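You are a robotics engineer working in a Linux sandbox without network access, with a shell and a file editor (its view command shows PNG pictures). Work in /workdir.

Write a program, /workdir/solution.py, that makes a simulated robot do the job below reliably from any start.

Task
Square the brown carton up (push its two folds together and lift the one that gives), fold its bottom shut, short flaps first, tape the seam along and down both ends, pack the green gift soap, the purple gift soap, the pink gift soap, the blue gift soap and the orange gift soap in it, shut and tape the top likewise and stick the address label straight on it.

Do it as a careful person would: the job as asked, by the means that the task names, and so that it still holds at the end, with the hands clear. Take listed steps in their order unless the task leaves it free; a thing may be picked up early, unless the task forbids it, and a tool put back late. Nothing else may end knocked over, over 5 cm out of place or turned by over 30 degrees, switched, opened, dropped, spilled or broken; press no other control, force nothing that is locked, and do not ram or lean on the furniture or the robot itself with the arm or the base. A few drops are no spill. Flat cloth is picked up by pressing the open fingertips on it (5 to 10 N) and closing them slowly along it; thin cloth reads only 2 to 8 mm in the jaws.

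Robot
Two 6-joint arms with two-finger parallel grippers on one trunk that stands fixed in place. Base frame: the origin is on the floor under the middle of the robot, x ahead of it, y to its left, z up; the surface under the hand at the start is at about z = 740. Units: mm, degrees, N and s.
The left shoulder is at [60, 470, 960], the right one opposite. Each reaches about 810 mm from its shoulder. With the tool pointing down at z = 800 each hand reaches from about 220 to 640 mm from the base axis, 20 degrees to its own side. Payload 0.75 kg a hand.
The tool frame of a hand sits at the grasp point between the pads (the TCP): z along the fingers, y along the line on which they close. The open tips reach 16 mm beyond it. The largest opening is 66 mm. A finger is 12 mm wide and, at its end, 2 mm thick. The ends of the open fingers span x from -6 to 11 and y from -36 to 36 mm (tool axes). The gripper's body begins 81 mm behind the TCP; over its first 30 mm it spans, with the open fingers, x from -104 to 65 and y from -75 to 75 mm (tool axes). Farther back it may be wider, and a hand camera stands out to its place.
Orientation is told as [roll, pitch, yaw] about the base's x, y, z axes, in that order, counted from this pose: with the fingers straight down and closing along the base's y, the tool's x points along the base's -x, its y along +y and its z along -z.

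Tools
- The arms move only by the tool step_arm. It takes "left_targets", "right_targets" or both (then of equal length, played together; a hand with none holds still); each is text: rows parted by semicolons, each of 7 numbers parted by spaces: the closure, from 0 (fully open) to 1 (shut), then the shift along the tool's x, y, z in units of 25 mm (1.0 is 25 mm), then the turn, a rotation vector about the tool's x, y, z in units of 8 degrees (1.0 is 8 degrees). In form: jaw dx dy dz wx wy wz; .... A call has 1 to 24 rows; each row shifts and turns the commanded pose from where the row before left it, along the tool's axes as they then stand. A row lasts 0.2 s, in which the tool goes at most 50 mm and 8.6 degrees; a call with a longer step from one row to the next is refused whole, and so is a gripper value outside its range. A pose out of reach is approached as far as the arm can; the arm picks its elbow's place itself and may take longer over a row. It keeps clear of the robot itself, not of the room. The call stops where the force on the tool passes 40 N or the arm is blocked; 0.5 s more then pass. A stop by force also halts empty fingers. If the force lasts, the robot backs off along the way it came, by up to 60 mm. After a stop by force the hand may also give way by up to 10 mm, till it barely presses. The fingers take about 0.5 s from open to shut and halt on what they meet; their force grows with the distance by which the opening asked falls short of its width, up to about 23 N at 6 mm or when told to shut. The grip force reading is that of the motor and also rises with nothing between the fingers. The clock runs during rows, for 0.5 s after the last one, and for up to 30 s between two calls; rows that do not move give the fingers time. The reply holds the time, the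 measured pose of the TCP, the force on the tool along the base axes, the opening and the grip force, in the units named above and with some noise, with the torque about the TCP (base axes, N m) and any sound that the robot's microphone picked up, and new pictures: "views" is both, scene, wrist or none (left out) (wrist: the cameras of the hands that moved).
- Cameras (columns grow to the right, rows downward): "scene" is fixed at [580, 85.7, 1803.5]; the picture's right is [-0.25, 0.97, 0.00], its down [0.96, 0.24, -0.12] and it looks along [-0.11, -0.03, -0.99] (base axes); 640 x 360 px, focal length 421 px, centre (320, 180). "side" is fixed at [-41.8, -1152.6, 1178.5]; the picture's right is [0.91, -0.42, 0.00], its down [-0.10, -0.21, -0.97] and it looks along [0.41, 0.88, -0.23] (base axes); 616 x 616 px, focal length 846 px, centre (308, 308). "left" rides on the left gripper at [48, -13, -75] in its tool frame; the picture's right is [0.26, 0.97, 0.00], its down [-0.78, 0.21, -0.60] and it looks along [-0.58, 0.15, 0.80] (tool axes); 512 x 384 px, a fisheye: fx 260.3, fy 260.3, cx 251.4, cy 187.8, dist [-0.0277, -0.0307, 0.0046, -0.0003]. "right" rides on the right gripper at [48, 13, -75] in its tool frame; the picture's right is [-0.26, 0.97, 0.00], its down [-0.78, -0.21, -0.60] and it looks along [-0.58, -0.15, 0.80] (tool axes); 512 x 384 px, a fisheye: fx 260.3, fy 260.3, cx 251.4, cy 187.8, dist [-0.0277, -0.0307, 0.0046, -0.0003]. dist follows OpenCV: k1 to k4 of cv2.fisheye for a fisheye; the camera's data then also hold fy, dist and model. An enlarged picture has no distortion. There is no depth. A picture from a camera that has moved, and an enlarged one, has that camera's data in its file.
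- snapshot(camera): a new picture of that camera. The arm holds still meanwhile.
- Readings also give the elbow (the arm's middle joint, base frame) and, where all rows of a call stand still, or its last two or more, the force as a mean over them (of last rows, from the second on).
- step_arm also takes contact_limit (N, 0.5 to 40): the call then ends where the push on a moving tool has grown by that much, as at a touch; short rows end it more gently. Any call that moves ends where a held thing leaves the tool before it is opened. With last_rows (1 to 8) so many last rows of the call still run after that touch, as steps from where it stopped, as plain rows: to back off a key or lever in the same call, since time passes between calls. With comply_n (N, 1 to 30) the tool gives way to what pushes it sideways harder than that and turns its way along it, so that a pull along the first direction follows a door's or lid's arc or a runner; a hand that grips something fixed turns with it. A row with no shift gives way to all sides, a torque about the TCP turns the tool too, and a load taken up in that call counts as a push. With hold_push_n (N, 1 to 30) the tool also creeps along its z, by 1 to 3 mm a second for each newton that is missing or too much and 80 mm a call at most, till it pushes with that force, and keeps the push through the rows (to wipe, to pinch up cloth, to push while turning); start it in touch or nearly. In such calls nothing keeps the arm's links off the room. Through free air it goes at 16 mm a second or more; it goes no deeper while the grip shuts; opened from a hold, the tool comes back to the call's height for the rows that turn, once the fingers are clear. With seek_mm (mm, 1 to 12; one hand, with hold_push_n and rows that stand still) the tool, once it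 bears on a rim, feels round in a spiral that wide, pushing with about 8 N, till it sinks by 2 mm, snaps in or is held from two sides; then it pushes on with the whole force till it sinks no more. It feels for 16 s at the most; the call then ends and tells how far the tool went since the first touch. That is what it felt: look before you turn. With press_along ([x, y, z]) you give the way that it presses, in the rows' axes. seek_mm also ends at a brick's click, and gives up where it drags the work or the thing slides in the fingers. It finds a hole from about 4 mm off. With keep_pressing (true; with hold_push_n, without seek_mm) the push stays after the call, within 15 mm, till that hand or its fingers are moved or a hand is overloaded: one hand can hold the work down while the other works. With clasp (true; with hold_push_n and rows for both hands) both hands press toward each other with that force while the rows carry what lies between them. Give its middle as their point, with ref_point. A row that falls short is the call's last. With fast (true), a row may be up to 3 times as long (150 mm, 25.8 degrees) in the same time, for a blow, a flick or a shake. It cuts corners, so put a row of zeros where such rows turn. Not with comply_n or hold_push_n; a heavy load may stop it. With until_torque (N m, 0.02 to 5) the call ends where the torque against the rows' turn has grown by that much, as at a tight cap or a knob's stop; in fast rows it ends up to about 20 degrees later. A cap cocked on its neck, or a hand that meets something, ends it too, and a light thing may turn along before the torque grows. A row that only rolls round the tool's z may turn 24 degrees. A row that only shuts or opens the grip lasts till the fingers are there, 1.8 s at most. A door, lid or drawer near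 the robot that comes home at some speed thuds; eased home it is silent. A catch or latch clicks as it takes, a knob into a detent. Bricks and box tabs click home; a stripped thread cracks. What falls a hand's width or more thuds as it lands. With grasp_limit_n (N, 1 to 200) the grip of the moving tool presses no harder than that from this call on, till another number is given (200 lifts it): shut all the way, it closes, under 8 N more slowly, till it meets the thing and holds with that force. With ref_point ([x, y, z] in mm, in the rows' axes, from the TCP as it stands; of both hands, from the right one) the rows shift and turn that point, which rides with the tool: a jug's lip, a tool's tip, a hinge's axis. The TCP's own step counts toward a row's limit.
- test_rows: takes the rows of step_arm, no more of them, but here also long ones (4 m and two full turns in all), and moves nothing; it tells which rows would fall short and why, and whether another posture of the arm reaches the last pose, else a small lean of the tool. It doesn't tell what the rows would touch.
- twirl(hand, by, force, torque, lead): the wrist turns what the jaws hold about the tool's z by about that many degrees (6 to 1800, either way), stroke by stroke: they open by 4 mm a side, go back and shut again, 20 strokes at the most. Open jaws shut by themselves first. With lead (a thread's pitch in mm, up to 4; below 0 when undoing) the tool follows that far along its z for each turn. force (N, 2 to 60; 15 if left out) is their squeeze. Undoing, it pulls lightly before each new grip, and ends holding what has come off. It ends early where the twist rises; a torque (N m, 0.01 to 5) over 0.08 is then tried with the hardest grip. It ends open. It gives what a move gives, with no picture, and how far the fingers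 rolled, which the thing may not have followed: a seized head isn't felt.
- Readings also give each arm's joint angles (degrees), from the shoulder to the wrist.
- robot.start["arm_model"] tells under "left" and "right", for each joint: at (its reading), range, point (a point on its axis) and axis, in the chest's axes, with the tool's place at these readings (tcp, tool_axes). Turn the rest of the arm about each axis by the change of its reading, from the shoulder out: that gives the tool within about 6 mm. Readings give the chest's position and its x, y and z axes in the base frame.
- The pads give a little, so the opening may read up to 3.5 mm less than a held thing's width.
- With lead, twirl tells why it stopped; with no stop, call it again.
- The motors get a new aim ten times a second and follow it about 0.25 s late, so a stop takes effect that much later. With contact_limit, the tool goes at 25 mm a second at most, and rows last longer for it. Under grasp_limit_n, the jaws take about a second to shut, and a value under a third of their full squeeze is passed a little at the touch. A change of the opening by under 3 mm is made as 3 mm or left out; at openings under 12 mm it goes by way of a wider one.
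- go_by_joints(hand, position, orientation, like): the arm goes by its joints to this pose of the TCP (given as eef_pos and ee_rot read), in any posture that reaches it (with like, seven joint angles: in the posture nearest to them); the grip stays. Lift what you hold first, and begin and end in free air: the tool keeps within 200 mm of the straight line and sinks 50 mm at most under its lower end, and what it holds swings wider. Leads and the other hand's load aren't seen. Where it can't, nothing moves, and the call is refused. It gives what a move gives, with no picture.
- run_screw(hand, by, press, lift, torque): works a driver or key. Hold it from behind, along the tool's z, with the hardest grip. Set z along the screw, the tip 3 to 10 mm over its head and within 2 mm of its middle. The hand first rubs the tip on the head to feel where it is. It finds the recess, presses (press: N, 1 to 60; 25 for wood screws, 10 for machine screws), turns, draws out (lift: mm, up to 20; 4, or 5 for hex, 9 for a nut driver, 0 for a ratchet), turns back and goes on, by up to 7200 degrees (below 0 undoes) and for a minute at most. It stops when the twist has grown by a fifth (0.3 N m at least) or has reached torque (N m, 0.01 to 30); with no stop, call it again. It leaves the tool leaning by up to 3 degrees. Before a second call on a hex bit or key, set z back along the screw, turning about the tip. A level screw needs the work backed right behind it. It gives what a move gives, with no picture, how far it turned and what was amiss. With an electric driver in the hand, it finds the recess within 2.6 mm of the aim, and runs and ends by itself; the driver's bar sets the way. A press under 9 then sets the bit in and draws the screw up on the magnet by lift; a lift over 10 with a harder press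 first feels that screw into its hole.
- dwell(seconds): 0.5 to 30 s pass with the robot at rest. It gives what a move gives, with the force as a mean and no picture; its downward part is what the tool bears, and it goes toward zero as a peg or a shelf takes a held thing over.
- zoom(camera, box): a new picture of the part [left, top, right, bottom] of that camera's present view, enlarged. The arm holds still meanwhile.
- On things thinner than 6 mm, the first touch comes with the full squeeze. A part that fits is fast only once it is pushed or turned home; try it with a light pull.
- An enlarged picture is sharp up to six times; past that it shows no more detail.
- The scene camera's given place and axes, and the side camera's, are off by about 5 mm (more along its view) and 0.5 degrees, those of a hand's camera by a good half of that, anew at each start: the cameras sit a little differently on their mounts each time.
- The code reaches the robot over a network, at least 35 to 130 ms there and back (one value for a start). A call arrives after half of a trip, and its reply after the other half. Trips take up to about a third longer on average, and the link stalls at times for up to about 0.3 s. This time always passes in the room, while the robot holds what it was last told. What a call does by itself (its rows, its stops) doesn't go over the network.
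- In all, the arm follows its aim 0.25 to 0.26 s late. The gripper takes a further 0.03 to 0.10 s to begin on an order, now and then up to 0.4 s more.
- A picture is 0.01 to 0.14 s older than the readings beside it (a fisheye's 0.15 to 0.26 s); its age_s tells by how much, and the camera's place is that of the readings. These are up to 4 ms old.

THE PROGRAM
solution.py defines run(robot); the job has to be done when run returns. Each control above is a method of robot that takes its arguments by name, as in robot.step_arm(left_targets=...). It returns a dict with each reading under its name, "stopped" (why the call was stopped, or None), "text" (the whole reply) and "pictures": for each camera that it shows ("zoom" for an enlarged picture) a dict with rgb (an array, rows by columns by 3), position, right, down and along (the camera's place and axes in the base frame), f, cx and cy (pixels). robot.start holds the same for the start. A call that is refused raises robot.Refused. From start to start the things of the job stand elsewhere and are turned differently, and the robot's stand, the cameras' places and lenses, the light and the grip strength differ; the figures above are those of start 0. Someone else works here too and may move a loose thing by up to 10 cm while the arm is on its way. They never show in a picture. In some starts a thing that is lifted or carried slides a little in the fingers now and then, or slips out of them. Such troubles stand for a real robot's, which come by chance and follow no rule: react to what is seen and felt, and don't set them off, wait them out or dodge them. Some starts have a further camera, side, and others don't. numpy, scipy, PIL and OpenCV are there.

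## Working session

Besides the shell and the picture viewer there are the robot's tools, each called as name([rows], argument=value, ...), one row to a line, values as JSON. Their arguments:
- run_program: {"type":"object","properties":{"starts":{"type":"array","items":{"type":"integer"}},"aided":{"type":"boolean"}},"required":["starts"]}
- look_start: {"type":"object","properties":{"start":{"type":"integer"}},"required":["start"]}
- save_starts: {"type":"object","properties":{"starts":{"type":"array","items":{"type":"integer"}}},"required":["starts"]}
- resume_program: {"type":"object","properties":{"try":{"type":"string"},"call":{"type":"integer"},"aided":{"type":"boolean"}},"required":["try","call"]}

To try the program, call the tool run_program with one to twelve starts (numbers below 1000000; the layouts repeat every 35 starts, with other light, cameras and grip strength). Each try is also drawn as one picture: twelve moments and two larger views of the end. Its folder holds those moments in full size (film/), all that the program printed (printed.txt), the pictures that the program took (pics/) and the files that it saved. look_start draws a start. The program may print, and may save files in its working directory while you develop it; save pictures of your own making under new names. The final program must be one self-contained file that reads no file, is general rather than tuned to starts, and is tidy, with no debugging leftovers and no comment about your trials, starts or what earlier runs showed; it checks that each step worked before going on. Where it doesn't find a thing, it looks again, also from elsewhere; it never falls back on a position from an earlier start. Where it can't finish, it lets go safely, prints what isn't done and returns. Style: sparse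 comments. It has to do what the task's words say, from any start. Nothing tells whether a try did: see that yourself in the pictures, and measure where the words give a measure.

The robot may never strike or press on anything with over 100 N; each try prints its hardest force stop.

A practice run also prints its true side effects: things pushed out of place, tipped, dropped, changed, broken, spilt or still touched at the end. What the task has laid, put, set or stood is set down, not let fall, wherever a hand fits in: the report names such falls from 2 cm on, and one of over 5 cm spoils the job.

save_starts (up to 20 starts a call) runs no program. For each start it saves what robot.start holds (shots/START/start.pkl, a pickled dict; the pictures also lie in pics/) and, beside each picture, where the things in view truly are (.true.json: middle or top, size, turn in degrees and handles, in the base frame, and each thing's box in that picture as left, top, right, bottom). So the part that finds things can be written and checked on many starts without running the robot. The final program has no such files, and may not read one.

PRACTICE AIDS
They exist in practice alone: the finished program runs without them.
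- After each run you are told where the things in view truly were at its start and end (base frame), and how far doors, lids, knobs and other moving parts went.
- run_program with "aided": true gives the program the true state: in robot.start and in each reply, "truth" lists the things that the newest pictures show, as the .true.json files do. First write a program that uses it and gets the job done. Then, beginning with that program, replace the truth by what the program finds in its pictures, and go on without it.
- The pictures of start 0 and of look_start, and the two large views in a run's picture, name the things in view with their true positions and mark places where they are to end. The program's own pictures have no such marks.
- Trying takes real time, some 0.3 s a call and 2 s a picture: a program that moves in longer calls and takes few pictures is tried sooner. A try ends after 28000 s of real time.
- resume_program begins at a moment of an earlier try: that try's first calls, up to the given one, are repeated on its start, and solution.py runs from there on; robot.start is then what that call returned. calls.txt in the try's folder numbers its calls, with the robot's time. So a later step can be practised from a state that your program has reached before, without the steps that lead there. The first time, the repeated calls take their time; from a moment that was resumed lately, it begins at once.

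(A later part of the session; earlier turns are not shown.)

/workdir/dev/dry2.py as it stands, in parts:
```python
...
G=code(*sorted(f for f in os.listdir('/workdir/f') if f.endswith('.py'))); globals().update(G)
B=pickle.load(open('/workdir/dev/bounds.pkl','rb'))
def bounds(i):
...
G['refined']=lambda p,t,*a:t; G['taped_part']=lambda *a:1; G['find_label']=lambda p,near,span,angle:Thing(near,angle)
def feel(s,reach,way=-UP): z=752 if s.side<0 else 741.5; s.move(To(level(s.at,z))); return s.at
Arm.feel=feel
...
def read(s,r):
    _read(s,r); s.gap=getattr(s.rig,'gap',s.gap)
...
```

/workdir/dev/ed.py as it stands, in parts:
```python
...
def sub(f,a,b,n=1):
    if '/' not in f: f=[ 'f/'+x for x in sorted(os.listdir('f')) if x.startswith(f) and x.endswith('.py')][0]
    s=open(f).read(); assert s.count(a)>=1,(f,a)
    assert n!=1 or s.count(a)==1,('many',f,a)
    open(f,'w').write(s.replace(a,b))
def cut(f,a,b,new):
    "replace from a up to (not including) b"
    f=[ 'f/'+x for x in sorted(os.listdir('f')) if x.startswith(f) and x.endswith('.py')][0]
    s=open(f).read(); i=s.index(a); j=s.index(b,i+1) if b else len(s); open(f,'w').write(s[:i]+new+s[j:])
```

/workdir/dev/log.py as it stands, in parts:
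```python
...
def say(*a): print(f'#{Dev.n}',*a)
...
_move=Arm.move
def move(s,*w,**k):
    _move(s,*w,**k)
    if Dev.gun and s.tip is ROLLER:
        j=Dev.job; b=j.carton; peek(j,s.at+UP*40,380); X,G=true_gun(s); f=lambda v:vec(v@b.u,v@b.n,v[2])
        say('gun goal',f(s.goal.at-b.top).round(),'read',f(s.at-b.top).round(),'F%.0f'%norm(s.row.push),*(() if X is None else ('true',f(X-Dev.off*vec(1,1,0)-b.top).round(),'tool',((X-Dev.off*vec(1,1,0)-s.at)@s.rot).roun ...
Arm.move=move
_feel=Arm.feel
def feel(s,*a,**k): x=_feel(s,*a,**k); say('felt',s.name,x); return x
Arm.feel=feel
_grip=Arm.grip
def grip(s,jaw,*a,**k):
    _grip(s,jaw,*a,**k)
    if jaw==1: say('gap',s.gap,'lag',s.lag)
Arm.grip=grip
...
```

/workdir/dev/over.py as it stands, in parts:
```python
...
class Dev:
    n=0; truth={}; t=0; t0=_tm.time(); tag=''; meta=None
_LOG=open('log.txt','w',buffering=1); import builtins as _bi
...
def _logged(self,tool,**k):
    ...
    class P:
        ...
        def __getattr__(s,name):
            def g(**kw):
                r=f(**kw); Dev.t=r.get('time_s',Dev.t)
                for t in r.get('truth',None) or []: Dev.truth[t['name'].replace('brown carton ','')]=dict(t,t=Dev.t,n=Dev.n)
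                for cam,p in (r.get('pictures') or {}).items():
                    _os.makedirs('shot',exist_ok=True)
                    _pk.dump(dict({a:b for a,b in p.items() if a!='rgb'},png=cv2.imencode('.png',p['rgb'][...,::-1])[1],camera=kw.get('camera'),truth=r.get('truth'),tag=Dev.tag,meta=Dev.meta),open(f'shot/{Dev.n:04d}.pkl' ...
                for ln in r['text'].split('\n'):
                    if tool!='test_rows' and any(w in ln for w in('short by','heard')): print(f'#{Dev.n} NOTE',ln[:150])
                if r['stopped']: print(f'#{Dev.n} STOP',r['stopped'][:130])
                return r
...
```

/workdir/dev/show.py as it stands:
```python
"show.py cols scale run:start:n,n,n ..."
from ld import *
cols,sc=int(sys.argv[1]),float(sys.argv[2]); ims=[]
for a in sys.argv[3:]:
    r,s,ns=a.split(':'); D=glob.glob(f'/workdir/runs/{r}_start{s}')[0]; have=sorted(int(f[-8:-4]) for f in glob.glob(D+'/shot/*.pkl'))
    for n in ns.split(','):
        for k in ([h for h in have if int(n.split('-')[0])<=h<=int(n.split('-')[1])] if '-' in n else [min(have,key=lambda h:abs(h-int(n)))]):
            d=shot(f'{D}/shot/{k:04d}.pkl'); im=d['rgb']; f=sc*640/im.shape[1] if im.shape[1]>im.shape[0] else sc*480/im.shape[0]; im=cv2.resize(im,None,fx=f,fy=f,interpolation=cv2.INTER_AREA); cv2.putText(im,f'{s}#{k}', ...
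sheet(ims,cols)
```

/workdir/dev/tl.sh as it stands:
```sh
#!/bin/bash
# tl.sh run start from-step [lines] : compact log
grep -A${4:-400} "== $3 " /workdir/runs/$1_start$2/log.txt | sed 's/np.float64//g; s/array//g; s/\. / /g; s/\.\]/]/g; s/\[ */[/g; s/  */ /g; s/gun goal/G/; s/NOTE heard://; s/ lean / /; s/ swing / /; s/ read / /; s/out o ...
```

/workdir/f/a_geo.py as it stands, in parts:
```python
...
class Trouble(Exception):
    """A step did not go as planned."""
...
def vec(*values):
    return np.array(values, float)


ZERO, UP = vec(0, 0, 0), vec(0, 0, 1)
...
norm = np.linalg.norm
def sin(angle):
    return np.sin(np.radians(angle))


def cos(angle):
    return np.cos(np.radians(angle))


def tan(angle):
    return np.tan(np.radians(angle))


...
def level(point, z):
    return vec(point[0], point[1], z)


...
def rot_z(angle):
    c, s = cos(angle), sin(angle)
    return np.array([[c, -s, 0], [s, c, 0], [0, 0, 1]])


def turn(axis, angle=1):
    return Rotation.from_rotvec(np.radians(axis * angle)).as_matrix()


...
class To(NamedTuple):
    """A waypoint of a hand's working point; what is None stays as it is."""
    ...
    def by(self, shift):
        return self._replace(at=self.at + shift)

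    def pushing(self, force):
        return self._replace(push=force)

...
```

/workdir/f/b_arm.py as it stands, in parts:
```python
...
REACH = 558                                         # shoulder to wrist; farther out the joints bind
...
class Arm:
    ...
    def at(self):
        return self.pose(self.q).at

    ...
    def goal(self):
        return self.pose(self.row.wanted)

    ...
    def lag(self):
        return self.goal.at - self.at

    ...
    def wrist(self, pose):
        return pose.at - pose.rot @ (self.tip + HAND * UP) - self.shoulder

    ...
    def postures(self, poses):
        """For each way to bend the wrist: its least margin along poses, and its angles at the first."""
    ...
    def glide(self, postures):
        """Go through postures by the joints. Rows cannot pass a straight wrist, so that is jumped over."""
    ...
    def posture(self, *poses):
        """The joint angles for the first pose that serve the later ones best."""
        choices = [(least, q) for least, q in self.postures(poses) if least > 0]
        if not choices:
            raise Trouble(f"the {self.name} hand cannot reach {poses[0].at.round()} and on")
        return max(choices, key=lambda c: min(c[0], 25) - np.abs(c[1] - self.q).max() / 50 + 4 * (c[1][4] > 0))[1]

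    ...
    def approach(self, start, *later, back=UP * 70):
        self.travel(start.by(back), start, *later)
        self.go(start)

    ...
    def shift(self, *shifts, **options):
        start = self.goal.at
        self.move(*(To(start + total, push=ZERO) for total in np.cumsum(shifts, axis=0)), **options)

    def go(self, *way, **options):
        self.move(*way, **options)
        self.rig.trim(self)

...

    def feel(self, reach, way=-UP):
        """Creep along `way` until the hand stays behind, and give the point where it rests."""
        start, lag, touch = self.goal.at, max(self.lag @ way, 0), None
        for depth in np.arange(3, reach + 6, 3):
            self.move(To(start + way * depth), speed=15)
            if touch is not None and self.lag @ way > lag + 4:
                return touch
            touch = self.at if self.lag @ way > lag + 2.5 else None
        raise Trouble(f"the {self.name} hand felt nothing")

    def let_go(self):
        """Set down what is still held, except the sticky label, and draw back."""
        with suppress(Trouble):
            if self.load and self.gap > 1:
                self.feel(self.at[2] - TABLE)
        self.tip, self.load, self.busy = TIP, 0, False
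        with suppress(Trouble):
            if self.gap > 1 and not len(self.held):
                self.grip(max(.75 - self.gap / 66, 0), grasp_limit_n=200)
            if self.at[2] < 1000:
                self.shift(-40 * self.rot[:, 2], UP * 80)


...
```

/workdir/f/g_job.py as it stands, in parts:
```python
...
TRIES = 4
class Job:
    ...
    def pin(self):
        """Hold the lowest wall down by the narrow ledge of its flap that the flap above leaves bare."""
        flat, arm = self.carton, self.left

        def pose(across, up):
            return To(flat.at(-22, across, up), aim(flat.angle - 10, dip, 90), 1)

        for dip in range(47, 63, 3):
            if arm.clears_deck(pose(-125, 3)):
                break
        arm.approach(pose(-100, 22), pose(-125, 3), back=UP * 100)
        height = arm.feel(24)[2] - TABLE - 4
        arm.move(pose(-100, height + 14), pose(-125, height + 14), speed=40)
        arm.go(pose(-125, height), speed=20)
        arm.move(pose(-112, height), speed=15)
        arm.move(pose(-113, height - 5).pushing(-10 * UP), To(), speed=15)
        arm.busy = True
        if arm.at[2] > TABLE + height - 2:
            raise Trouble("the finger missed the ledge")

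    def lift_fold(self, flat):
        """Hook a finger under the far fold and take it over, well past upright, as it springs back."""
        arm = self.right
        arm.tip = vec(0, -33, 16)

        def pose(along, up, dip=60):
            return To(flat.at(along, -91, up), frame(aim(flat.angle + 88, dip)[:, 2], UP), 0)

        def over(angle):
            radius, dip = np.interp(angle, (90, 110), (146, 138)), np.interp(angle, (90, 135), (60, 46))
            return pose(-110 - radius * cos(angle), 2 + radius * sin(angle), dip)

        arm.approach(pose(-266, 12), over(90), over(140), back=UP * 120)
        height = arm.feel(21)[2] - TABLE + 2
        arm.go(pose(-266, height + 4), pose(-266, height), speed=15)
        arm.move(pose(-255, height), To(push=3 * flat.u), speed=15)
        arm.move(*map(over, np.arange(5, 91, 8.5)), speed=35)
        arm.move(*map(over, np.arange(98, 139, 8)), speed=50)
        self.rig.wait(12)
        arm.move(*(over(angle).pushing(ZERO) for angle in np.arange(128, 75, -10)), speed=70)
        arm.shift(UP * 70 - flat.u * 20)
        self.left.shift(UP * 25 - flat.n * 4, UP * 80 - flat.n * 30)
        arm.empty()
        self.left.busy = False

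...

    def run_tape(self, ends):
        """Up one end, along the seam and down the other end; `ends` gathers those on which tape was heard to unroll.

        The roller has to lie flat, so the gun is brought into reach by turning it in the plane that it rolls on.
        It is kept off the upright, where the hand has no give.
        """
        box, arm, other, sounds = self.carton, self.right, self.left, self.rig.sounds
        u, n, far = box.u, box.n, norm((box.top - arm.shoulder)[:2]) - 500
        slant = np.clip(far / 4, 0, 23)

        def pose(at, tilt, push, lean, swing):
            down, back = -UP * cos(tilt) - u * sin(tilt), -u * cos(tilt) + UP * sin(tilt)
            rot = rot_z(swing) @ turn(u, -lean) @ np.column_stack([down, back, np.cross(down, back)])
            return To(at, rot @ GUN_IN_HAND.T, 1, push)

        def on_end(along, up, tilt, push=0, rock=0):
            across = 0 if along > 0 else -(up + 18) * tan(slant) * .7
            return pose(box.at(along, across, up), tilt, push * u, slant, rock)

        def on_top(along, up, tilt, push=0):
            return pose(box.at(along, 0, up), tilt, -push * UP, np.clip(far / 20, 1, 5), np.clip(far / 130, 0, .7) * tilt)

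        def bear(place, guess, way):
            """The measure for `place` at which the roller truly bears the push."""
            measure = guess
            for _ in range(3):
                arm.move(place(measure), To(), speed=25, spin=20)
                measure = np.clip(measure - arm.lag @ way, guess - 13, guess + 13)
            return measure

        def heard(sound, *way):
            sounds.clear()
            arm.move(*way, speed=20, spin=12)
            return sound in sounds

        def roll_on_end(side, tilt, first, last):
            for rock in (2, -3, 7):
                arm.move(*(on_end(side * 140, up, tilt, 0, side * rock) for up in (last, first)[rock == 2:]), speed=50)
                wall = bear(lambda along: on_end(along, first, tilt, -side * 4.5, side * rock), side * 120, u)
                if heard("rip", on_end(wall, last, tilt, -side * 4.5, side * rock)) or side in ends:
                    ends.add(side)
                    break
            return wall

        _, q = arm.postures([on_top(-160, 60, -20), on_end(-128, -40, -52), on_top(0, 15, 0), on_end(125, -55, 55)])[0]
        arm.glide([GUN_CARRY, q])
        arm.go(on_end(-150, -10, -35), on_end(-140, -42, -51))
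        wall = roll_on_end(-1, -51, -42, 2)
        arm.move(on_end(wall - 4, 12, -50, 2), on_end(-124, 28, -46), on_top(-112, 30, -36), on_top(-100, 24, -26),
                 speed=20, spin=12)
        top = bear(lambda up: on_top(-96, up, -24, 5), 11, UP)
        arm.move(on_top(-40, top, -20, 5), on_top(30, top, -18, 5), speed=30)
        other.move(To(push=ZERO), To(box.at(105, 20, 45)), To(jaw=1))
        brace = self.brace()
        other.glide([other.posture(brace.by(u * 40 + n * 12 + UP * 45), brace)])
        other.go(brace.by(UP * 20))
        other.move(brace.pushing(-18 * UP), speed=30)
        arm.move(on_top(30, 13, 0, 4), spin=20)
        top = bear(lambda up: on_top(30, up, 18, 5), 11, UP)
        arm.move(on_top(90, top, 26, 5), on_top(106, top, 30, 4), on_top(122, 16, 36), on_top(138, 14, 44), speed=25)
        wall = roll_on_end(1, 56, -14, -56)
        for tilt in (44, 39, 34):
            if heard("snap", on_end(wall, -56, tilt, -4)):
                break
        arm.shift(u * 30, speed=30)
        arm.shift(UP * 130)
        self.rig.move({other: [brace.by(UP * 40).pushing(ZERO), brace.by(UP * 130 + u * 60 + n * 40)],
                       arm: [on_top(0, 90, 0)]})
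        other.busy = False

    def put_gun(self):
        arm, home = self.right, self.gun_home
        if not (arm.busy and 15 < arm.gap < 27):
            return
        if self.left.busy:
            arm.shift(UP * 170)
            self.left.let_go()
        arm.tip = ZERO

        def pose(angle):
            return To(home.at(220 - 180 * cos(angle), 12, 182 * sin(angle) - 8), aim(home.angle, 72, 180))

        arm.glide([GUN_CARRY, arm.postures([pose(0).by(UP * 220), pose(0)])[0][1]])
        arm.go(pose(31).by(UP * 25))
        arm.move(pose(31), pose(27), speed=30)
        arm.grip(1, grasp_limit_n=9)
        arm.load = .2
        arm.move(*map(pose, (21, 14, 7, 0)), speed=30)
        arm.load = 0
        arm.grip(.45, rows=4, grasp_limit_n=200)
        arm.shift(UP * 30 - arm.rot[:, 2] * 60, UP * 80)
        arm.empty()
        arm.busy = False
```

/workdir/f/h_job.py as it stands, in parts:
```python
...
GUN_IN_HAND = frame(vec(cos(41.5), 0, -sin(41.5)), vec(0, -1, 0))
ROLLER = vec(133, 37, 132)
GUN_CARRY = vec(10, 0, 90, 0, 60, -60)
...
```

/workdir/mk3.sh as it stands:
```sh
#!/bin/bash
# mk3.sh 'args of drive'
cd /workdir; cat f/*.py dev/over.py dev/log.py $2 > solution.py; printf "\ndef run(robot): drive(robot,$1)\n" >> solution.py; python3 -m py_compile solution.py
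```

```bash
cd /workdir && dev/tl.sh 113 42 5 | head -58;  dev/tl.sh 113 68 5 | head -75
```

```text
#189 == 5 tape the bottom t364 real383
#199 followed 5 l at [91 -1 9] lag [1 1 -4] push [1 1 -8]
#200 end hold_shut lz917
#206 glance (([0., 6]), 0)
#218 gap 23.1 lag [-0.9 2.2 -1.5]
#221 gap 21.9 lag [0.7 -0.3 5.1]
#222 end take_gun lz917 rz887
#225 G [-140 6 -42] [-142 3 -47] F0 true [-145 6 -51] tool [-0 -6 1] tilt -51 20 -1
#229 G [-140 6 -42] [-139 5 -41] F0 true [-142 9 -45] tool [-2 -6 2] tilt -52 19 -3
#230  rip
#231 G [-120 6 -42] [-122 5 -39] F4 true [-127 8 -46] tool [1 -9 1] tilt -51 19 -3
#233 G [-122 6 -42] [-122 5 -38] F4 true [-127 8 -48] tool [2 -11 1] tilt -51 20 -2
#235 G [-122 6 -42] [-122 5 -38] F4 true [-127 8 -48] tool [2 -11 1] tilt -51 20 -2
#236  rip
#237 G [-122 -5 2] [-116 -4 2] F4 true [-128 -9 -19] tool [10 -22 -7] tilt -46 19 3
#240 G [-100 0 24] [-96 -0 24] F0 true [-100 -5 18] tool [5 -7 -1] tilt -25 2 -14
#241  rip
#242 G [-96 -0 11] [-104 -4 4] F5 true [-90 -7 15] tool [1 16 -7] tilt -29 0 -14
#243  rip
#244 G [-96 0 4] [-100 -1 3] F5 true [-85 -3 13] tool [1 17 -7] tilt -30 -1 -16
#246 G [-96 -0 3] [-99 -1 2] F5 true [-84 -3 13] tool [2 17 -7] tilt -31 -1 -16
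#247  rip, rip, rip, rip
#248 G [30 0 2] [25 -1 3] F5 true [44 -6 14] tool [2 20 -9] tilt -25 0 -11
#255 G [30 -0 13] [32 -3 9] F4 true [52 -10 14] tool [2 20 -8] tilt -8 0 0
#257 G [30 0 11] [42 2 14] F5 true [58 -8 14] tool [2 17 -9] tilt 10 1 4
#259 G [30 0 14] [41 -0 14] F5 true [57 -12 14] tool [3 16 -10] tilt 10 -0 6
#261 G [30 -0 14] [41 0 14] F5 true [57 -12 14] tool [3 16 -10] tilt 10 -0 6
#262  rip, rip
#264 G [138 -0 14] [142 -1 9] F0 true [141 -10 9] tool [5 1 -8] tilt 40 1 21
#266 G [140 -0 -14] [143 0 -19] F0 true [145 -11 -21] tool [6 -0 -10] tilt 55 18 -1
#268 G [120 0 -14] [112 3 -11] F4 true [128 -12 -26] tool [9 17 -19] tilt 50 18 -9
#270 G [112 -0 -14] [105 1 -13] F4 true [130 -17 -37] tool [11 28 -26] tilt 46 17 -12
#271  snap
#272 G [107 -0 -14] [102 1 -13] F4 true [129 -19 -37] tool [11 29 -28] tilt 46 17 -14
#274 G [107 -0 -56] [102 2 -55] F4 true [129 -19 -80] tool [12 30 -29] tilt 46 17 -14
#276 G [140 -0 -14] [142 -0 -19] F0 true [171 -20 -44] tool [11 30 -28] tilt 43 19 -13
#278 G [120 0 -14] [101 3 -11] F4 true [131 -18 -37] tool [13 30 -30] tilt 44 18 -17
#280 G [107 0 -14] [100 2 -9] F4 true [129 -19 -34] tool [13 29 -31] tilt 44 18 -17
#282 G [107 0 -14] [100 2 -9] F4 true [129 -19 -34] tool [13 29 -31] tilt 44 18 -17
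#284 G [107 0 -56] [102 3 -50] F4 true [132 -18 -76] tool [13 29 -31] tilt 44 18 -18
#286 G [140 -0 -14] [142 -1 -19] F0 true [168 -26 -43] tool [12 30 -30] tilt 44 16 -9
#288 G [120 -0 -14] [103 1 -15] F4 true [130 -23 -40] tool [12 29 -30] tilt 45 16 -10
#290 G [107 0 -14] [102 1 -15] F4 true [128 -24 -39] tool [13 29 -30] tilt 45 16 -9
#292 G [107 0 -14] [102 1 -15] F4 true [128 -24 -39] tool [13 29 -30] tilt 45 16 -9
#294 G [107 0 -56] [103 0 -52] F4 true [129 -24 -79] tool [12 31 -30] tilt 45 16 -8
#296 G [107 0 -56] [109 1 -49] F4 true [140 -23 -70] tool [13 30 -30] tilt 34 14 -14
#298 G [107 -0 -56] [112 3 -47] F4 true [145 -23 -65] tool [13 31 -31] tilt 29 13 -13
#300 G [107 0 -56] [114 4 -44] F4 true [147 -25 -59] tool [14 30 -32] tilt 24 12 -14
#302 G [137 0 -56] [137 -1 -61] F0 true [169 -27 -75] tool [14 29 -30] tilt 24 10 -12
#304 G [137 0 74] [138 0 70] F0 true [169 -24 55] tool [13 28 -28] tilt 24 11 -13
#305 ends {-1}
#312 gap 22.1 lag [0.3 -2.1 -0.7]
#315 end put_gun
#317 look on its [386 5 53 88 90 90 90 90] moved [0 1 0] true-est [-1.4 -4.9 -1 ] -2 w? b[92 91 90 90] t[? ? 1 ?]
#325 followed 4 l at [92 -0 7] lag [0 0 -2] push [2 1 1]
#326 end hold_shut lz916
#331 glance (([0., 5]), 0)
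#342 gap 23.1 lag [-1 0.6 -1.5]
#206 == 5 tape the bottom t421 real427
#216 followed 5 l at [92 -3 9] lag [0 3 -4] push [3 1 -4]
#217 end hold_shut lz914
#222 glance (([4., 2]), 0)
#234 gap 23.0 lag [0.3 -2.3 0.2]
#237 gap 21.9 lag [0.2 1.5 2.4]
#238 end take_gun lz914 rz887
#241 G [-140 7 -42] [-141 5 -46] F0 true [-146 8 -45] tool [-4 -3 -0] tilt -52 25 -3
#245 G [-140 7 -42] [-140 8 -41] F0 true [-145 11 -40] tool [-5 -3 -0] tilt -53 24 -4
#247 G [-120 7 -42] [-121 6 -44] F4 true [-126 10 -44] tool [-4 -5 0] tilt -52 24 -3
#249 G [-121 7 -42] [-121 7 -42] F4 true [-125 9 -44] tool [-2 -4 -1] tilt -52 24 -2
#251 G [-121 7 -42] [-121 7 -43] F4 true [-125 9 -44] tool [-3 -4 -1] tilt -52 24 -2
#253 G [-121 -6 2] [-119 -7 -0] F4 true [-124 -4 -2] tool [-3 -6 -0] tilt -52 25 -1
#255 G [-140 7 -42] [-140 6 -45] F0 true [-145 10 -44] tool [-5 -4 -0] tilt -52 25 -3
#257 G [-120 7 -42] [-121 7 -43] F4 true [-126 9 -44] tool [-3 -5 -0] tilt -53 25 -0
#259 G [-121 7 -42] [-121 7 -43] F4 true [-126 9 -44] tool [-3 -5 -1] tilt -53 25 -0
#261 G [-121 7 -42] [-121 7 -43] F4 true [-126 9 -44] tool [-3 -5 -1] tilt -53 25 -0
#263 G [-121 -6 2] [-118 -4 6] F4 true [-123 -2 4] tool [-2 -5 -1] tilt -53 26 1
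#265 G [-140 7 -42] [-140 6 -44] F0 true [-147 9 -46] tool [-4 -7 -1] tilt -51 24 -7
#267 G [-120 7 -42] [-120 5 -44] F4 true [-126 8 -44] tool [-4 -5 -0] tilt -51 24 -7
#269 G [-120 7 -42] [-120 5 -43] F4 true [-126 8 -44] tool [-4 -5 -0] tilt -51 24 -7
#271 G [-120 7 -42] [-120 5 -43] F4 true [-126 8 -44] tool [-4 -5 -0] tilt -51 24 -7
#273 G [-120 -6 2] [-119 -6 -3] F4 true [-125 -4 -5] tool [-3 -6 -1] tilt -50 25 -6
#276 G [-100 -0 24] [-98 1 23] F0 true [-106 5 23] tool [-6 -6 2] tilt -23 5 -20
#277  rip
#278 G [-96 -0 11] [-115 -1 10] F5 true [-120 2 11] tool [-5 -2 1] tilt -21 5 -20
#280 G [-96 0 10] [-116 -1 9] F5 true [-120 2 11] tool [-5 -2 1] tilt -21 5 -20
#282 G [-96 0 9] [-116 -2 9] F5 true [-120 2 11] tool [-5 -2 1] tilt -21 5 -20
#283  rip, rip
#284 G [30 -0 9] [-83 -10 -14] F5 true [-120 -28 -20] tool [9 -40 -7] tilt 6 3 1
#292 G [30 -0 13] [29 -2 5] F4 true [22 -4 2] tool [3 -7 1] tilt 2 3 -1
#294 G [30 -0 11] [27 -4 -1] F5 true [21 -6 -1] tool [4 -5 -1] tilt 17 2 11
#296 G [30 0 -1] [26 -5 -14] F5 true [18 -5 -14] tool [3 -7 0] tilt 18 2 12
#298 G [30 -0 -2] [26 -5 -15] F5 true [18 -5 -15] tool [3 -7 0] tilt 18 2 12
#299  snap
#301 G [138 -0 14] [146 -1 12] F0 true [120 -40 15] tool [32 -7 -33] tilt 44 -6 20
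#303 G [140 -0 -14] [138 1 11] F0 true [121 -47 8] tool [33 -20 -33] tilt 62 16 -2
#305 G [120 -0 -14] [93 3 11] F4 true [78 -45 10] tool [33 -22 -31] tilt 63 16 -7
#307 G [107 -0 -14] [82 4 10] F4 true [69 -45 9] tool [32 -21 -32] tilt 62 16 -8
#309 G [107 -0 -14] [82 4 10] F4 true [69 -45 9] tool [32 -21 -32] tilt 62 16 -8
#311 G [107 -0 -56] [73 4 -12] F4 true [54 -63 2] tool [39 -41 -43] tilt 72 9 -8
#313 G [140 -0 -14] [147 4 -15] F0 true [173 -97 -55] tool [55 13 -96] tilt 40 8 -25
#315 G [120 0 -14] [96 5 -10] F4 true [132 -94 -51] tool [56 15 -97] tilt 40 8 -30
#317 G [107 0 -14] [84 5 -10] F4 true [120 -93 -50] tool [56 14 -96] tilt 41 8 -32
#319 G [107 0 -14] [84 5 -10] F4 true [120 -93 -50] tool [56 14 -96] tilt 41 8 -32
#321 G [107 -0 -56] [83 4 -54] F4 true [118 -95 -92] tool [57 13 -95] tilt 42 8 -32
#323 G [140 -0 -14] [147 3 -17] F0 true [168 -100 -53] tool [56 13 -96] tilt 42 6 -23
#325 G [120 0 -14] [97 6 -11] F4 true [126 -97 -46] tool [56 13 -96] tilt 44 6 -28
#327 G [107 0 -14] [83 4 -14] F4 true [112 -99 -48] tool [56 13 -97] tilt 44 6 -28
#329 G [107 0 -14] [83 4 -14] F4 true [112 -99 -48] tool [56 13 -97] tilt 44 6 -28
#331 G [107 -0 -56] [82 2 -57] F4 true [111 -100 -92] tool [56 14 -95] tilt 44 6 -28
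#333 G [107 -0 -56] [83 4 -54] F4 true [120 -98 -83] tool [57 14 -96] tilt 33 1 -31
#335 G [107 -0 -56] [82 4 -52] F4 true [118 -99 -79] tool [57 13 -96] tilt 30 -1 -29
#337 G [107 0 -56] [81 5 -53] F4 true [114 -98 -76] tool [57 13 -95] tilt 26 -3 -25
#339 G [137 0 -56] [142 1 -60] F0 true [170 -101 -82] tool [57 11 -91] tilt 24 -3 -24
#341 G [137 -0 74] [142 2 72] F0 true [168 -99 48] tool [56 12 -91] tilt 24 -2 -22
#342 ends set()
#349 gap 20.0 lag [0.6 1 0.6]
#352 end put_gun
#354 look on its [301 156 52 87 90 90 90 90] moved [-95 119 0] true-est [5.3 1.3 -1 ] 2 w? b[? 90 90 90] t[? ? ? ?]
#361 followed 4 l at [91 1 6] lag [1 -1 -1] push [-1 0 1]
#362 end hold_shut lz911
#367 glance (([4., 2]), 1)
#375 gap 23.0 lag [-0.1 -0.1 0.3]
#378 gap 21.9 lag [0.1 0.7 1.4]
#379 end take_gun lz911 rz888
#382 G [-140 7 -42] [-140 5 -46] F0 true [-147 3 -45] tool [-3 -3 -6] tilt -53 24 -0
#385 G [-140 7 -42] [-141 6 -44] F0 true [-150 6 -44] tool [-5 -5 -5] tilt -52 23 -4
#387 G [-120 7 -42] [-120 5 -43] F4 true [-127 4 -43] tool [-4 -5 -5] tilt -52 24 -2
#389 G [-120 7 -42] [-119 5 -43] F4 true [-127 4 -43] tool [-4 -5 -5] tilt -52 24 -2
#391 G [-119 7 -42] [-119 5 -43] F4 true [-127 4 -43] tool [-4 -5 -5] tilt -52 24 -2
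#393 G [-119 -6 2] [-117 -7 -1] F4 true [-125 -8 -0] tool [-4 -4 -4] tilt -52 25 -2
#395 G [-140 7 -42] [-142 7 -42] F0 true [-150 6 -42] tool [-4 -4 -5] tilt -53 24 2
#397 G [-120 7 -42] [-118 5 -41] F4 true [-126 6 -42] tool [-3 -5 -5] tilt -53 24 2
#399 G [-118 7 -42] [-118 5 -41] F4 true [-126 3 -42] tool [-1 -4 -7] tilt -53 24 3
```

```bash
cd /workdir && python3 dev/show.py 4 0.8 113:55:228,234,244,258,269,275 113:68:251,253
```

```text
(no output)
```

View /workdir/v/a.png

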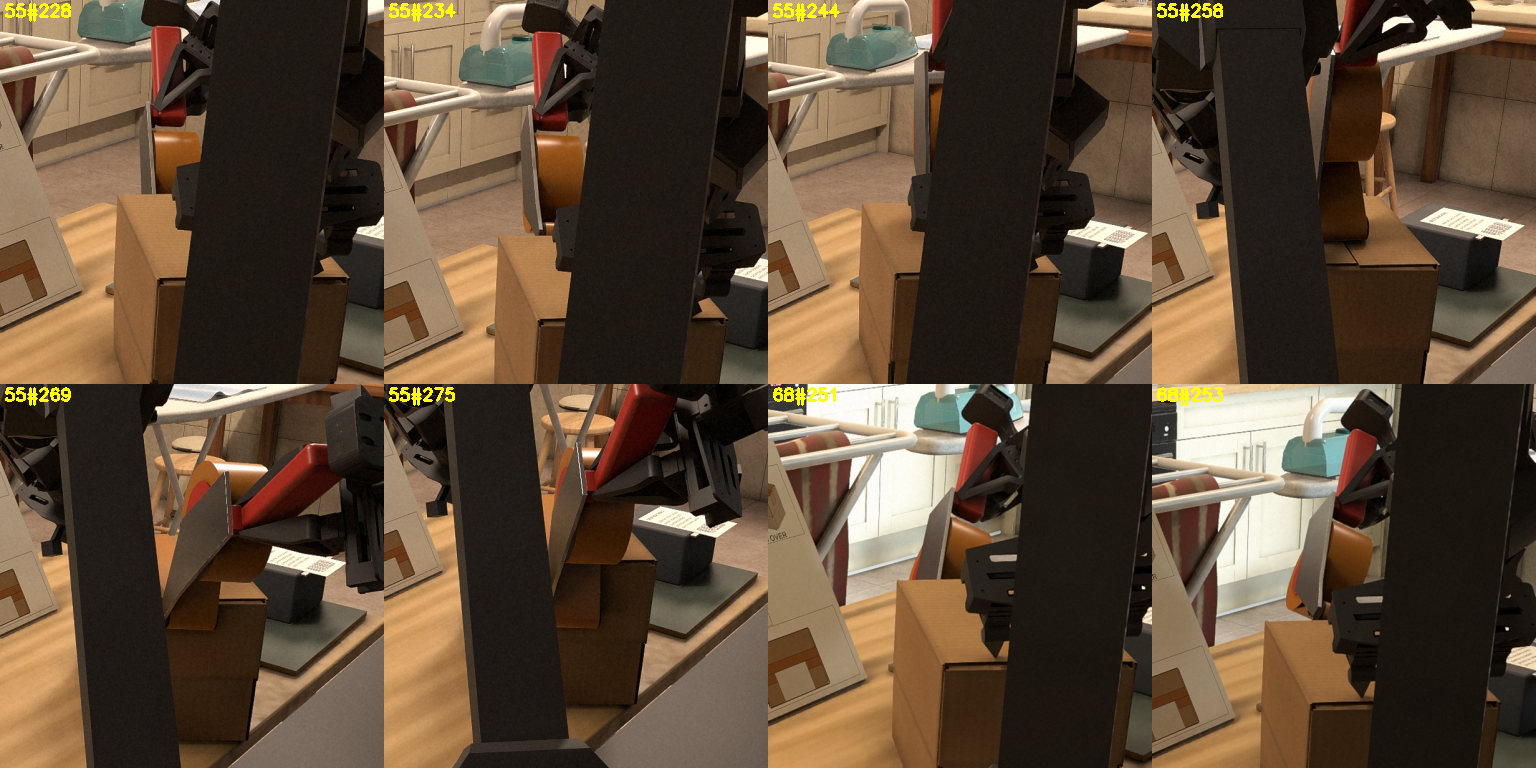

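```bash
cd /workdir
cat > /tmp/e.py <<'E'
import sys; sys.path.insert(0,'/workdir/dev')
from ed import *
cut('b','    def feel(self','    def let_go','''    def feel(self, reach):
        """Creep down until the hand, once under way, stays behind; give the height at which it rests."""
        start, heights = self.goal.at, [self.at[2]] * 2
        for depth in np.arange(1.5, reach + 6, 1.5):
            self.move(To(start - UP * depth), speed=15)
            heights.append(self.at[2])
            if heights[0] - heights[-3] > 2 and heights[-3] - heights[-1] < 1.3 or self.lag[2] < -7:
                return heights[-1]
        raise Trouble(f"the {self.name} hand felt nothing")

''')
sub('g','arm.feel(24)[2]','arm.feel(24)'); sub('g','arm.feel(21)[2]','arm.feel(24)')
sub('g','arm.approach(pose(-266, 12)','arm.approach(pose(-266, 15)')
cut('g','    def run_tape(self','    def put_gun','''    def run_tape(self, ends):
        """Up one end, along the seam and down the other end; `ends` gathers those on which tape was heard to unroll.

        The roller has to lie flat, so the gun is brought into reach mostly by turning it in the plane that it
        rolls on. It is kept off the upright, where the hand has no give.
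        """
        box, arm, other, sounds = self.carton, self.right, self.left, self.rig.sounds
        u, n, skew = box.u, box.n, np.clip(box.corner - 90, -2, 2)

        def pose(at, push, tilt, lean, swing):
            down, back = -UP * cos(tilt) - u * sin(tilt), -u * cos(tilt) + UP * sin(tilt)
            rot = rot_z(swing) @ turn(u, -lean) @ np.column_stack([down, back, np.cross(down, back)])
            return To(at, rot @ GUN_IN_HAND.T, 1, push)

        def within_reach(at, easy, strained):
            return next((angles for angles in np.linspace(easy, strained, 17)
                         if norm(arm.wrist(pose(at, ZERO, *angles))) < REACH), vec(*strained))

        at_end = {-1: within_reach(box.at(-123, 0, -15), (-53, 0, skew - 1), (-46, 16, skew - 4)),
                  1: within_reach(box.at(123, 0, -15), (60, 0, skew + 2), (54, 14, skew + 5))}
        at_top = {-1: within_reach(box.at(-88, 0, 12), (-22, 1, 0), (-16, 6, -14)),
                  1: within_reach(box.at(106, 0, 12), (30, 1, 0), (26, 6, 14))}

        def on_end(side, along, up, push=0, change=ZERO):
            across = min(side, 0) * (up + 18) * tan(at_end[side][1]) * .7
            return pose(box.at(side * along, across, up), -side * push * u, *at_end[side] + change)

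        def on_top(side, along, up, push=0, change=ZERO):
            return pose(box.at(along, 0, up), -push * UP, *at_top[side] + change)

        def roll(*way, speed=22):
            for waypoint in way:
                arm.move(waypoint, speed=speed, spin=15)
                if norm(arm.lag) > 28:
                    raise Trouble("the roller is caught")

        def bear(place, guess, way):
            """Land the roller, and give the measure for `place` at which it truly bears the push."""
            measure = guess
            roll(place(guess).pushing(ZERO))
            for _ in range(3):
                arm.move(place(measure), To(), speed=25)
                measure -= arm.lag @ way
                if abs(measure - guess) > 22:
                    raise Trouble("the roller has missed the carton")
            return max(measure, guess - 12)

        def roll_on_end(side, first, last):
            for rock, push in ((0, 4), (-4, 5), (4, 5)):
                change = vec(0, 0, side * rock)
                roll(*(on_end(side, 140, up, 0, change) for up in (last, first)[rock == 0:]), speed=50)
                wall = bear(lambda along: on_end(side, along, first, push, change), 122, side * u)
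                sounds.clear()
                roll(on_end(side, wall, last, push, change))
                if "rip" in sounds or side in ends:
                    ends.add(side)
                    break
            return wall

        tilted = vec(1, 0, 0)
        _, q = arm.postures([on_top(-1, -160, 60), on_end(-1, 128, -40), on_top(1, 0, 15), on_end(1, 125, -55)])[0]
        arm.glide([GUN_CARRY, q])
        arm.go(on_end(-1, 150, -10, 0, 12 * tilted), on_end(-1, 140, -42))
        wall = roll_on_end(-1, -42, 4)
        roll(on_end(-1, wall + 4, 14, 2), on_end(-1, 124, 28), on_top(-1, -110, 30, 0, -12 * tilted), on_top(-1, -92, 24))
        top = bear(lambda up: on_top(-1, -88, up, 4.5), 11, UP)
        roll(*(on_top(-1, along, top, 4.5) for along in (-60, -15, 30)), speed=30)
        other.move(To(push=ZERO), To(box.at(105, 20, 45)), To(jaw=1))
        brace = self.brace()
        other.glide([other.posture(brace.by(u * 40 + n * 12 + UP * 45), brace)])
        other.go(brace.by(UP * 20))
        other.move(brace.pushing(-18 * UP), speed=30)
        roll(pose(box.at(30, 0, 13), -2 * UP, 0, 1, 0))
        top = bear(lambda up: on_top(1, 30, up, 4.5, -6 * tilted), 11, UP)
        roll(on_top(1, 70, top, 4.5, -3 * tilted), on_top(1, 104, top, 4), on_top(1, 122, 16, 0, 6 * tilted),
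             on_end(1, 140, 14, 0, -12 * tilted), speed=25)
        wall = roll_on_end(1, -14, -56)
        sounds.clear()
        for tilt in (44, 39, 34):
            if "snap" not in sounds:
                roll(on_end(1, wall, -56, 4, (tilt - at_end[1][0]) * tilted))
        arm.shift(u * 30, speed=30)
        arm.shift(UP * 130)
        self.rig.move({other: [brace.by(UP * 40).pushing(ZERO), brace.by(UP * 130 + u * 60 + n * 40)],
                       arm: [pose(box.at(0, 0, 90), ZERO, 0, 5, 0)]})
        other.busy = False

''')
sub('h','ROLLER = vec(133, 37, 132)','ROLLER = vec(129, 36, 132)')
s=open('dev/log.py').read()
s=s.replace("def feel(s,*a,**k): x=_feel(s,*a,**k); say('felt',s.name,x); return x","""def feel(s,*a,**k):
    Dev.zs=[]
    try: x=_feel(s,*a,**k); return x
    finally: say('felt',s.name,' '.join(Dev.zs)); Dev.zs=None
Dev.zs=None""")
s=s.replace("    _move(s,*w,**k)\n","    _move(s,*w,**k)\n    if Dev.zs is not None: Dev.zs.append('%.1f/%.0f'%(s.at[2]-740,Dev.r[s.name+'_force'][2]))\n")
s=s.replace("'F%.0f'%norm(s.row.push),","'F%.0f g%.1f'%(norm(s.row.push),s.gap),").replace("say('gap',s.gap,'lag',s.lag)","say('gap',s.gap,'N',Dev.r[s.name+'_finger_force'],'lag',s.lag)")
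open('dev/log.py','w').write(s)
sub('dev/over.py',"Dev.t=r.get('time_s',Dev.t)","Dev.t=r.get('time_s',Dev.t); Dev.r=r if 'left_force' in r else Dev.r")
sub('dev/over.py',"n=0; truth","r=None; n=0; truth")
sub('dev/dry2.py',"s.move(To(level(s.at,z))); return s.at","s.move(To(level(s.at,z))); return s.at[2]")
E
python3 /tmp/e.py; cd dev; cat dry_extra.py | head -40; sed 's/^        def on_end(side, along, up, push=0, change=ZERO):/        print(round(norm((box.top-arm.shoulder)[:2])),at_end,at_top)\n&/' -i ../f/g_job.py; python3 dry2.py 20 7 19 33 5| sed 's/array//g' | cut -c1-250; sed -i '/print(round(norm/d' ../f/g_job.py
```

```text
STEPS=[lambda j:[s() for n,s in j.steps()]]
Dry.find_soap=lambda s,c:s.soaps[c]
Dry.find_label=lambda s,near,span,angle=0:Thing(vec(*s.L['label'],824),s.L.get('lyaw',-90)+90) if angle==0 else Thing(near,angle)
Eye.glance=lambda *a:None
class _S(list):
    def __contains__(s,x): return True
_ri=Rig.__init__
def _i(s,r): _ri(s,r); s.sounds=_S()
Rig.__init__=_i
_eased=Arm.eased
def eased(s,p):
    q=_eased(s,p)
    if q is not p and sys._getframe(2).f_code.co_name=='track' and sys._getframe(3).f_code.co_name!='track' and 'postures' not in [sys._getframe(k).f_code.co_name for k in (3,4)]:
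        k=(j.stage,s.name[0]); LEAN[k]=max(LEAN.get(k,0),norm(turn_between(p.rot,q.rot)))
    return q
Arm.eased=eased; LEAN={}
if '-q' in sys.argv:
    _play=Rig.play
    def play(s,paths,**k):
        if j.stage in os.environ.get('S','').split(): print(j.stage,*[f'{a.name[0]} {p[-1][0].round()}' for a,p in paths.items()],sys._getframe(2).f_lineno)
        _play(s,paths,**k)
    Rig.play=play
def _cloud():
    P=[]
    def box(x,y,z):
        g=np.array(np.meshgrid(*[np.linspace(a,b,max(2,int((b-a)/14)+1)) for a,b in (x,y,z)])).reshape(3,-1).T
        P.append(g[((g==[x[0],y[0],z[0]])|(g==[x[1],y[1],z[1]])).any(axis=1)])
    box((-28,28),(-75,75),(-98,-73)); box((45,65),(-25,25),(-90,-70)); box((-110,-60),(-25,25),(-138,-96)); box((-32,32),(-32,32),(-200,-98))
    return np.vstack(P)
CLOUD=_cloud()
def hand_cloud(a,q,jaw):
    p,R,_=a.forward(q); g=33*(1-jaw)
    F=[(sx*x,sy*(g+y),z) for z,x,y in ((16,5,2),(5,9,8),(-5,12,13),(-20,17,19),(-35,22,25),(-50,30,25),(-70,30,25)) for sx in (-1,0,1) for sy in (-1,1)]
    return p+np.vstack([CLOUD,F])@R.T
NEAR={}
def hands_apart(r,stage):
    c=[hand_cloud(r.A[h],r.q[h],r.jaw[h]) for h in ('left','right')]
    if norm(c[0].mean(0)-c[1].mean(0))<400:
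        from scipy.spatial.distance import cdist
        D=cdist(*c)
491 {-1: ([-53.,   0.,  -1.]), 1: ([60.,  0.,  2.])} {-1: ([-22.,   1.,   0.]), 1: ([30.,  1.,  0.])}
491 {-1: ([-53.,   0.,  -1.]), 1: ([60.,  0.,  2.])} {-1: ([-22.,   1.,   0.]), 1: ([30.,  1.,  0.])}
20 t978  | | near lift_fold15 fold_short_26 splay10 hold_short_23 fold_top25 lay_label8 
563 {-1: ([-47.8,  12. ,  -3.2]), 1: ([56.6,  7.9,  3.7])} {-1: ([-21.6,   1.3,  -0.9]), 1: ([29.5,  1.6,  1.8])}
563 {-1: ([-48.6,  10. ,  -2.9]), 1: ([57.4,  6.1,  3.3])} {-1: ([-22.,   1.,   0.]), 1: ([30.,  1.,  0.])}
7 t958  | | near lift_fold16 fold_short_21 splay11 hold_short_23 fold_top25 lay_label10 
593 {-1: ([-46.,  16.,  -4.]), 1: ([54.8, 12.2,  4.6])} {-1: ([-19.8,   2.9,  -5.2]), 1: ([28.2,  3.2,  6.1])}
593 {-1: ([-46.4,  15. ,  -3.8]), 1: ([55.5, 10.5,  4.2])} {-1: ([-22.,   1.,   0.]), 1: ([30.,  1.,  0.])}
19 t962  | | near lift_fold16 fold_short_19 splay12 hold_short_23 fold_top25 lay_label6 
605 {-1: ([-46.,  16.,  -4.]), 1: ([54., 14.,  5.])} {-1: ([-18.6,   3.8,  -7.9]), 1: ([27.5,  4.1,  8.8])}
605 {-1: ([-46.,  16.,  -4.]), 1: ([54.8, 12.2,  4.6])} {-1: ([-21.2,   1.6,  -1.8]), 1: ([29.2,  1.9,  2.6])}
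33 t962  | | near lift_fold17 fold_short_17 splay18 hold_short_23 fold_top25 lay_label6 
523 {-1: ([-50.8,   5. ,  -1.9]), 1: ([58.9,  2.6,  2.6])} {-1: ([-22.,   1.,   0.]), 1: ([30.,  1.,  0.])}
523 {-1: ([-51.7,   3. ,  -1.6]), 1: ([60.,  0.,  2.])} {-1: ([-22.,   1.,   0.]), 1: ([30.,  1.,  0.])}
5 t975  | | near lift_fold15 fold_short_23 splay10 hold_short_23 fold_top25 lay_label6 
```

```bash
cd /workdir && ./mk3.sh "last=5" dev/one.py
```

```text
(no output)
```

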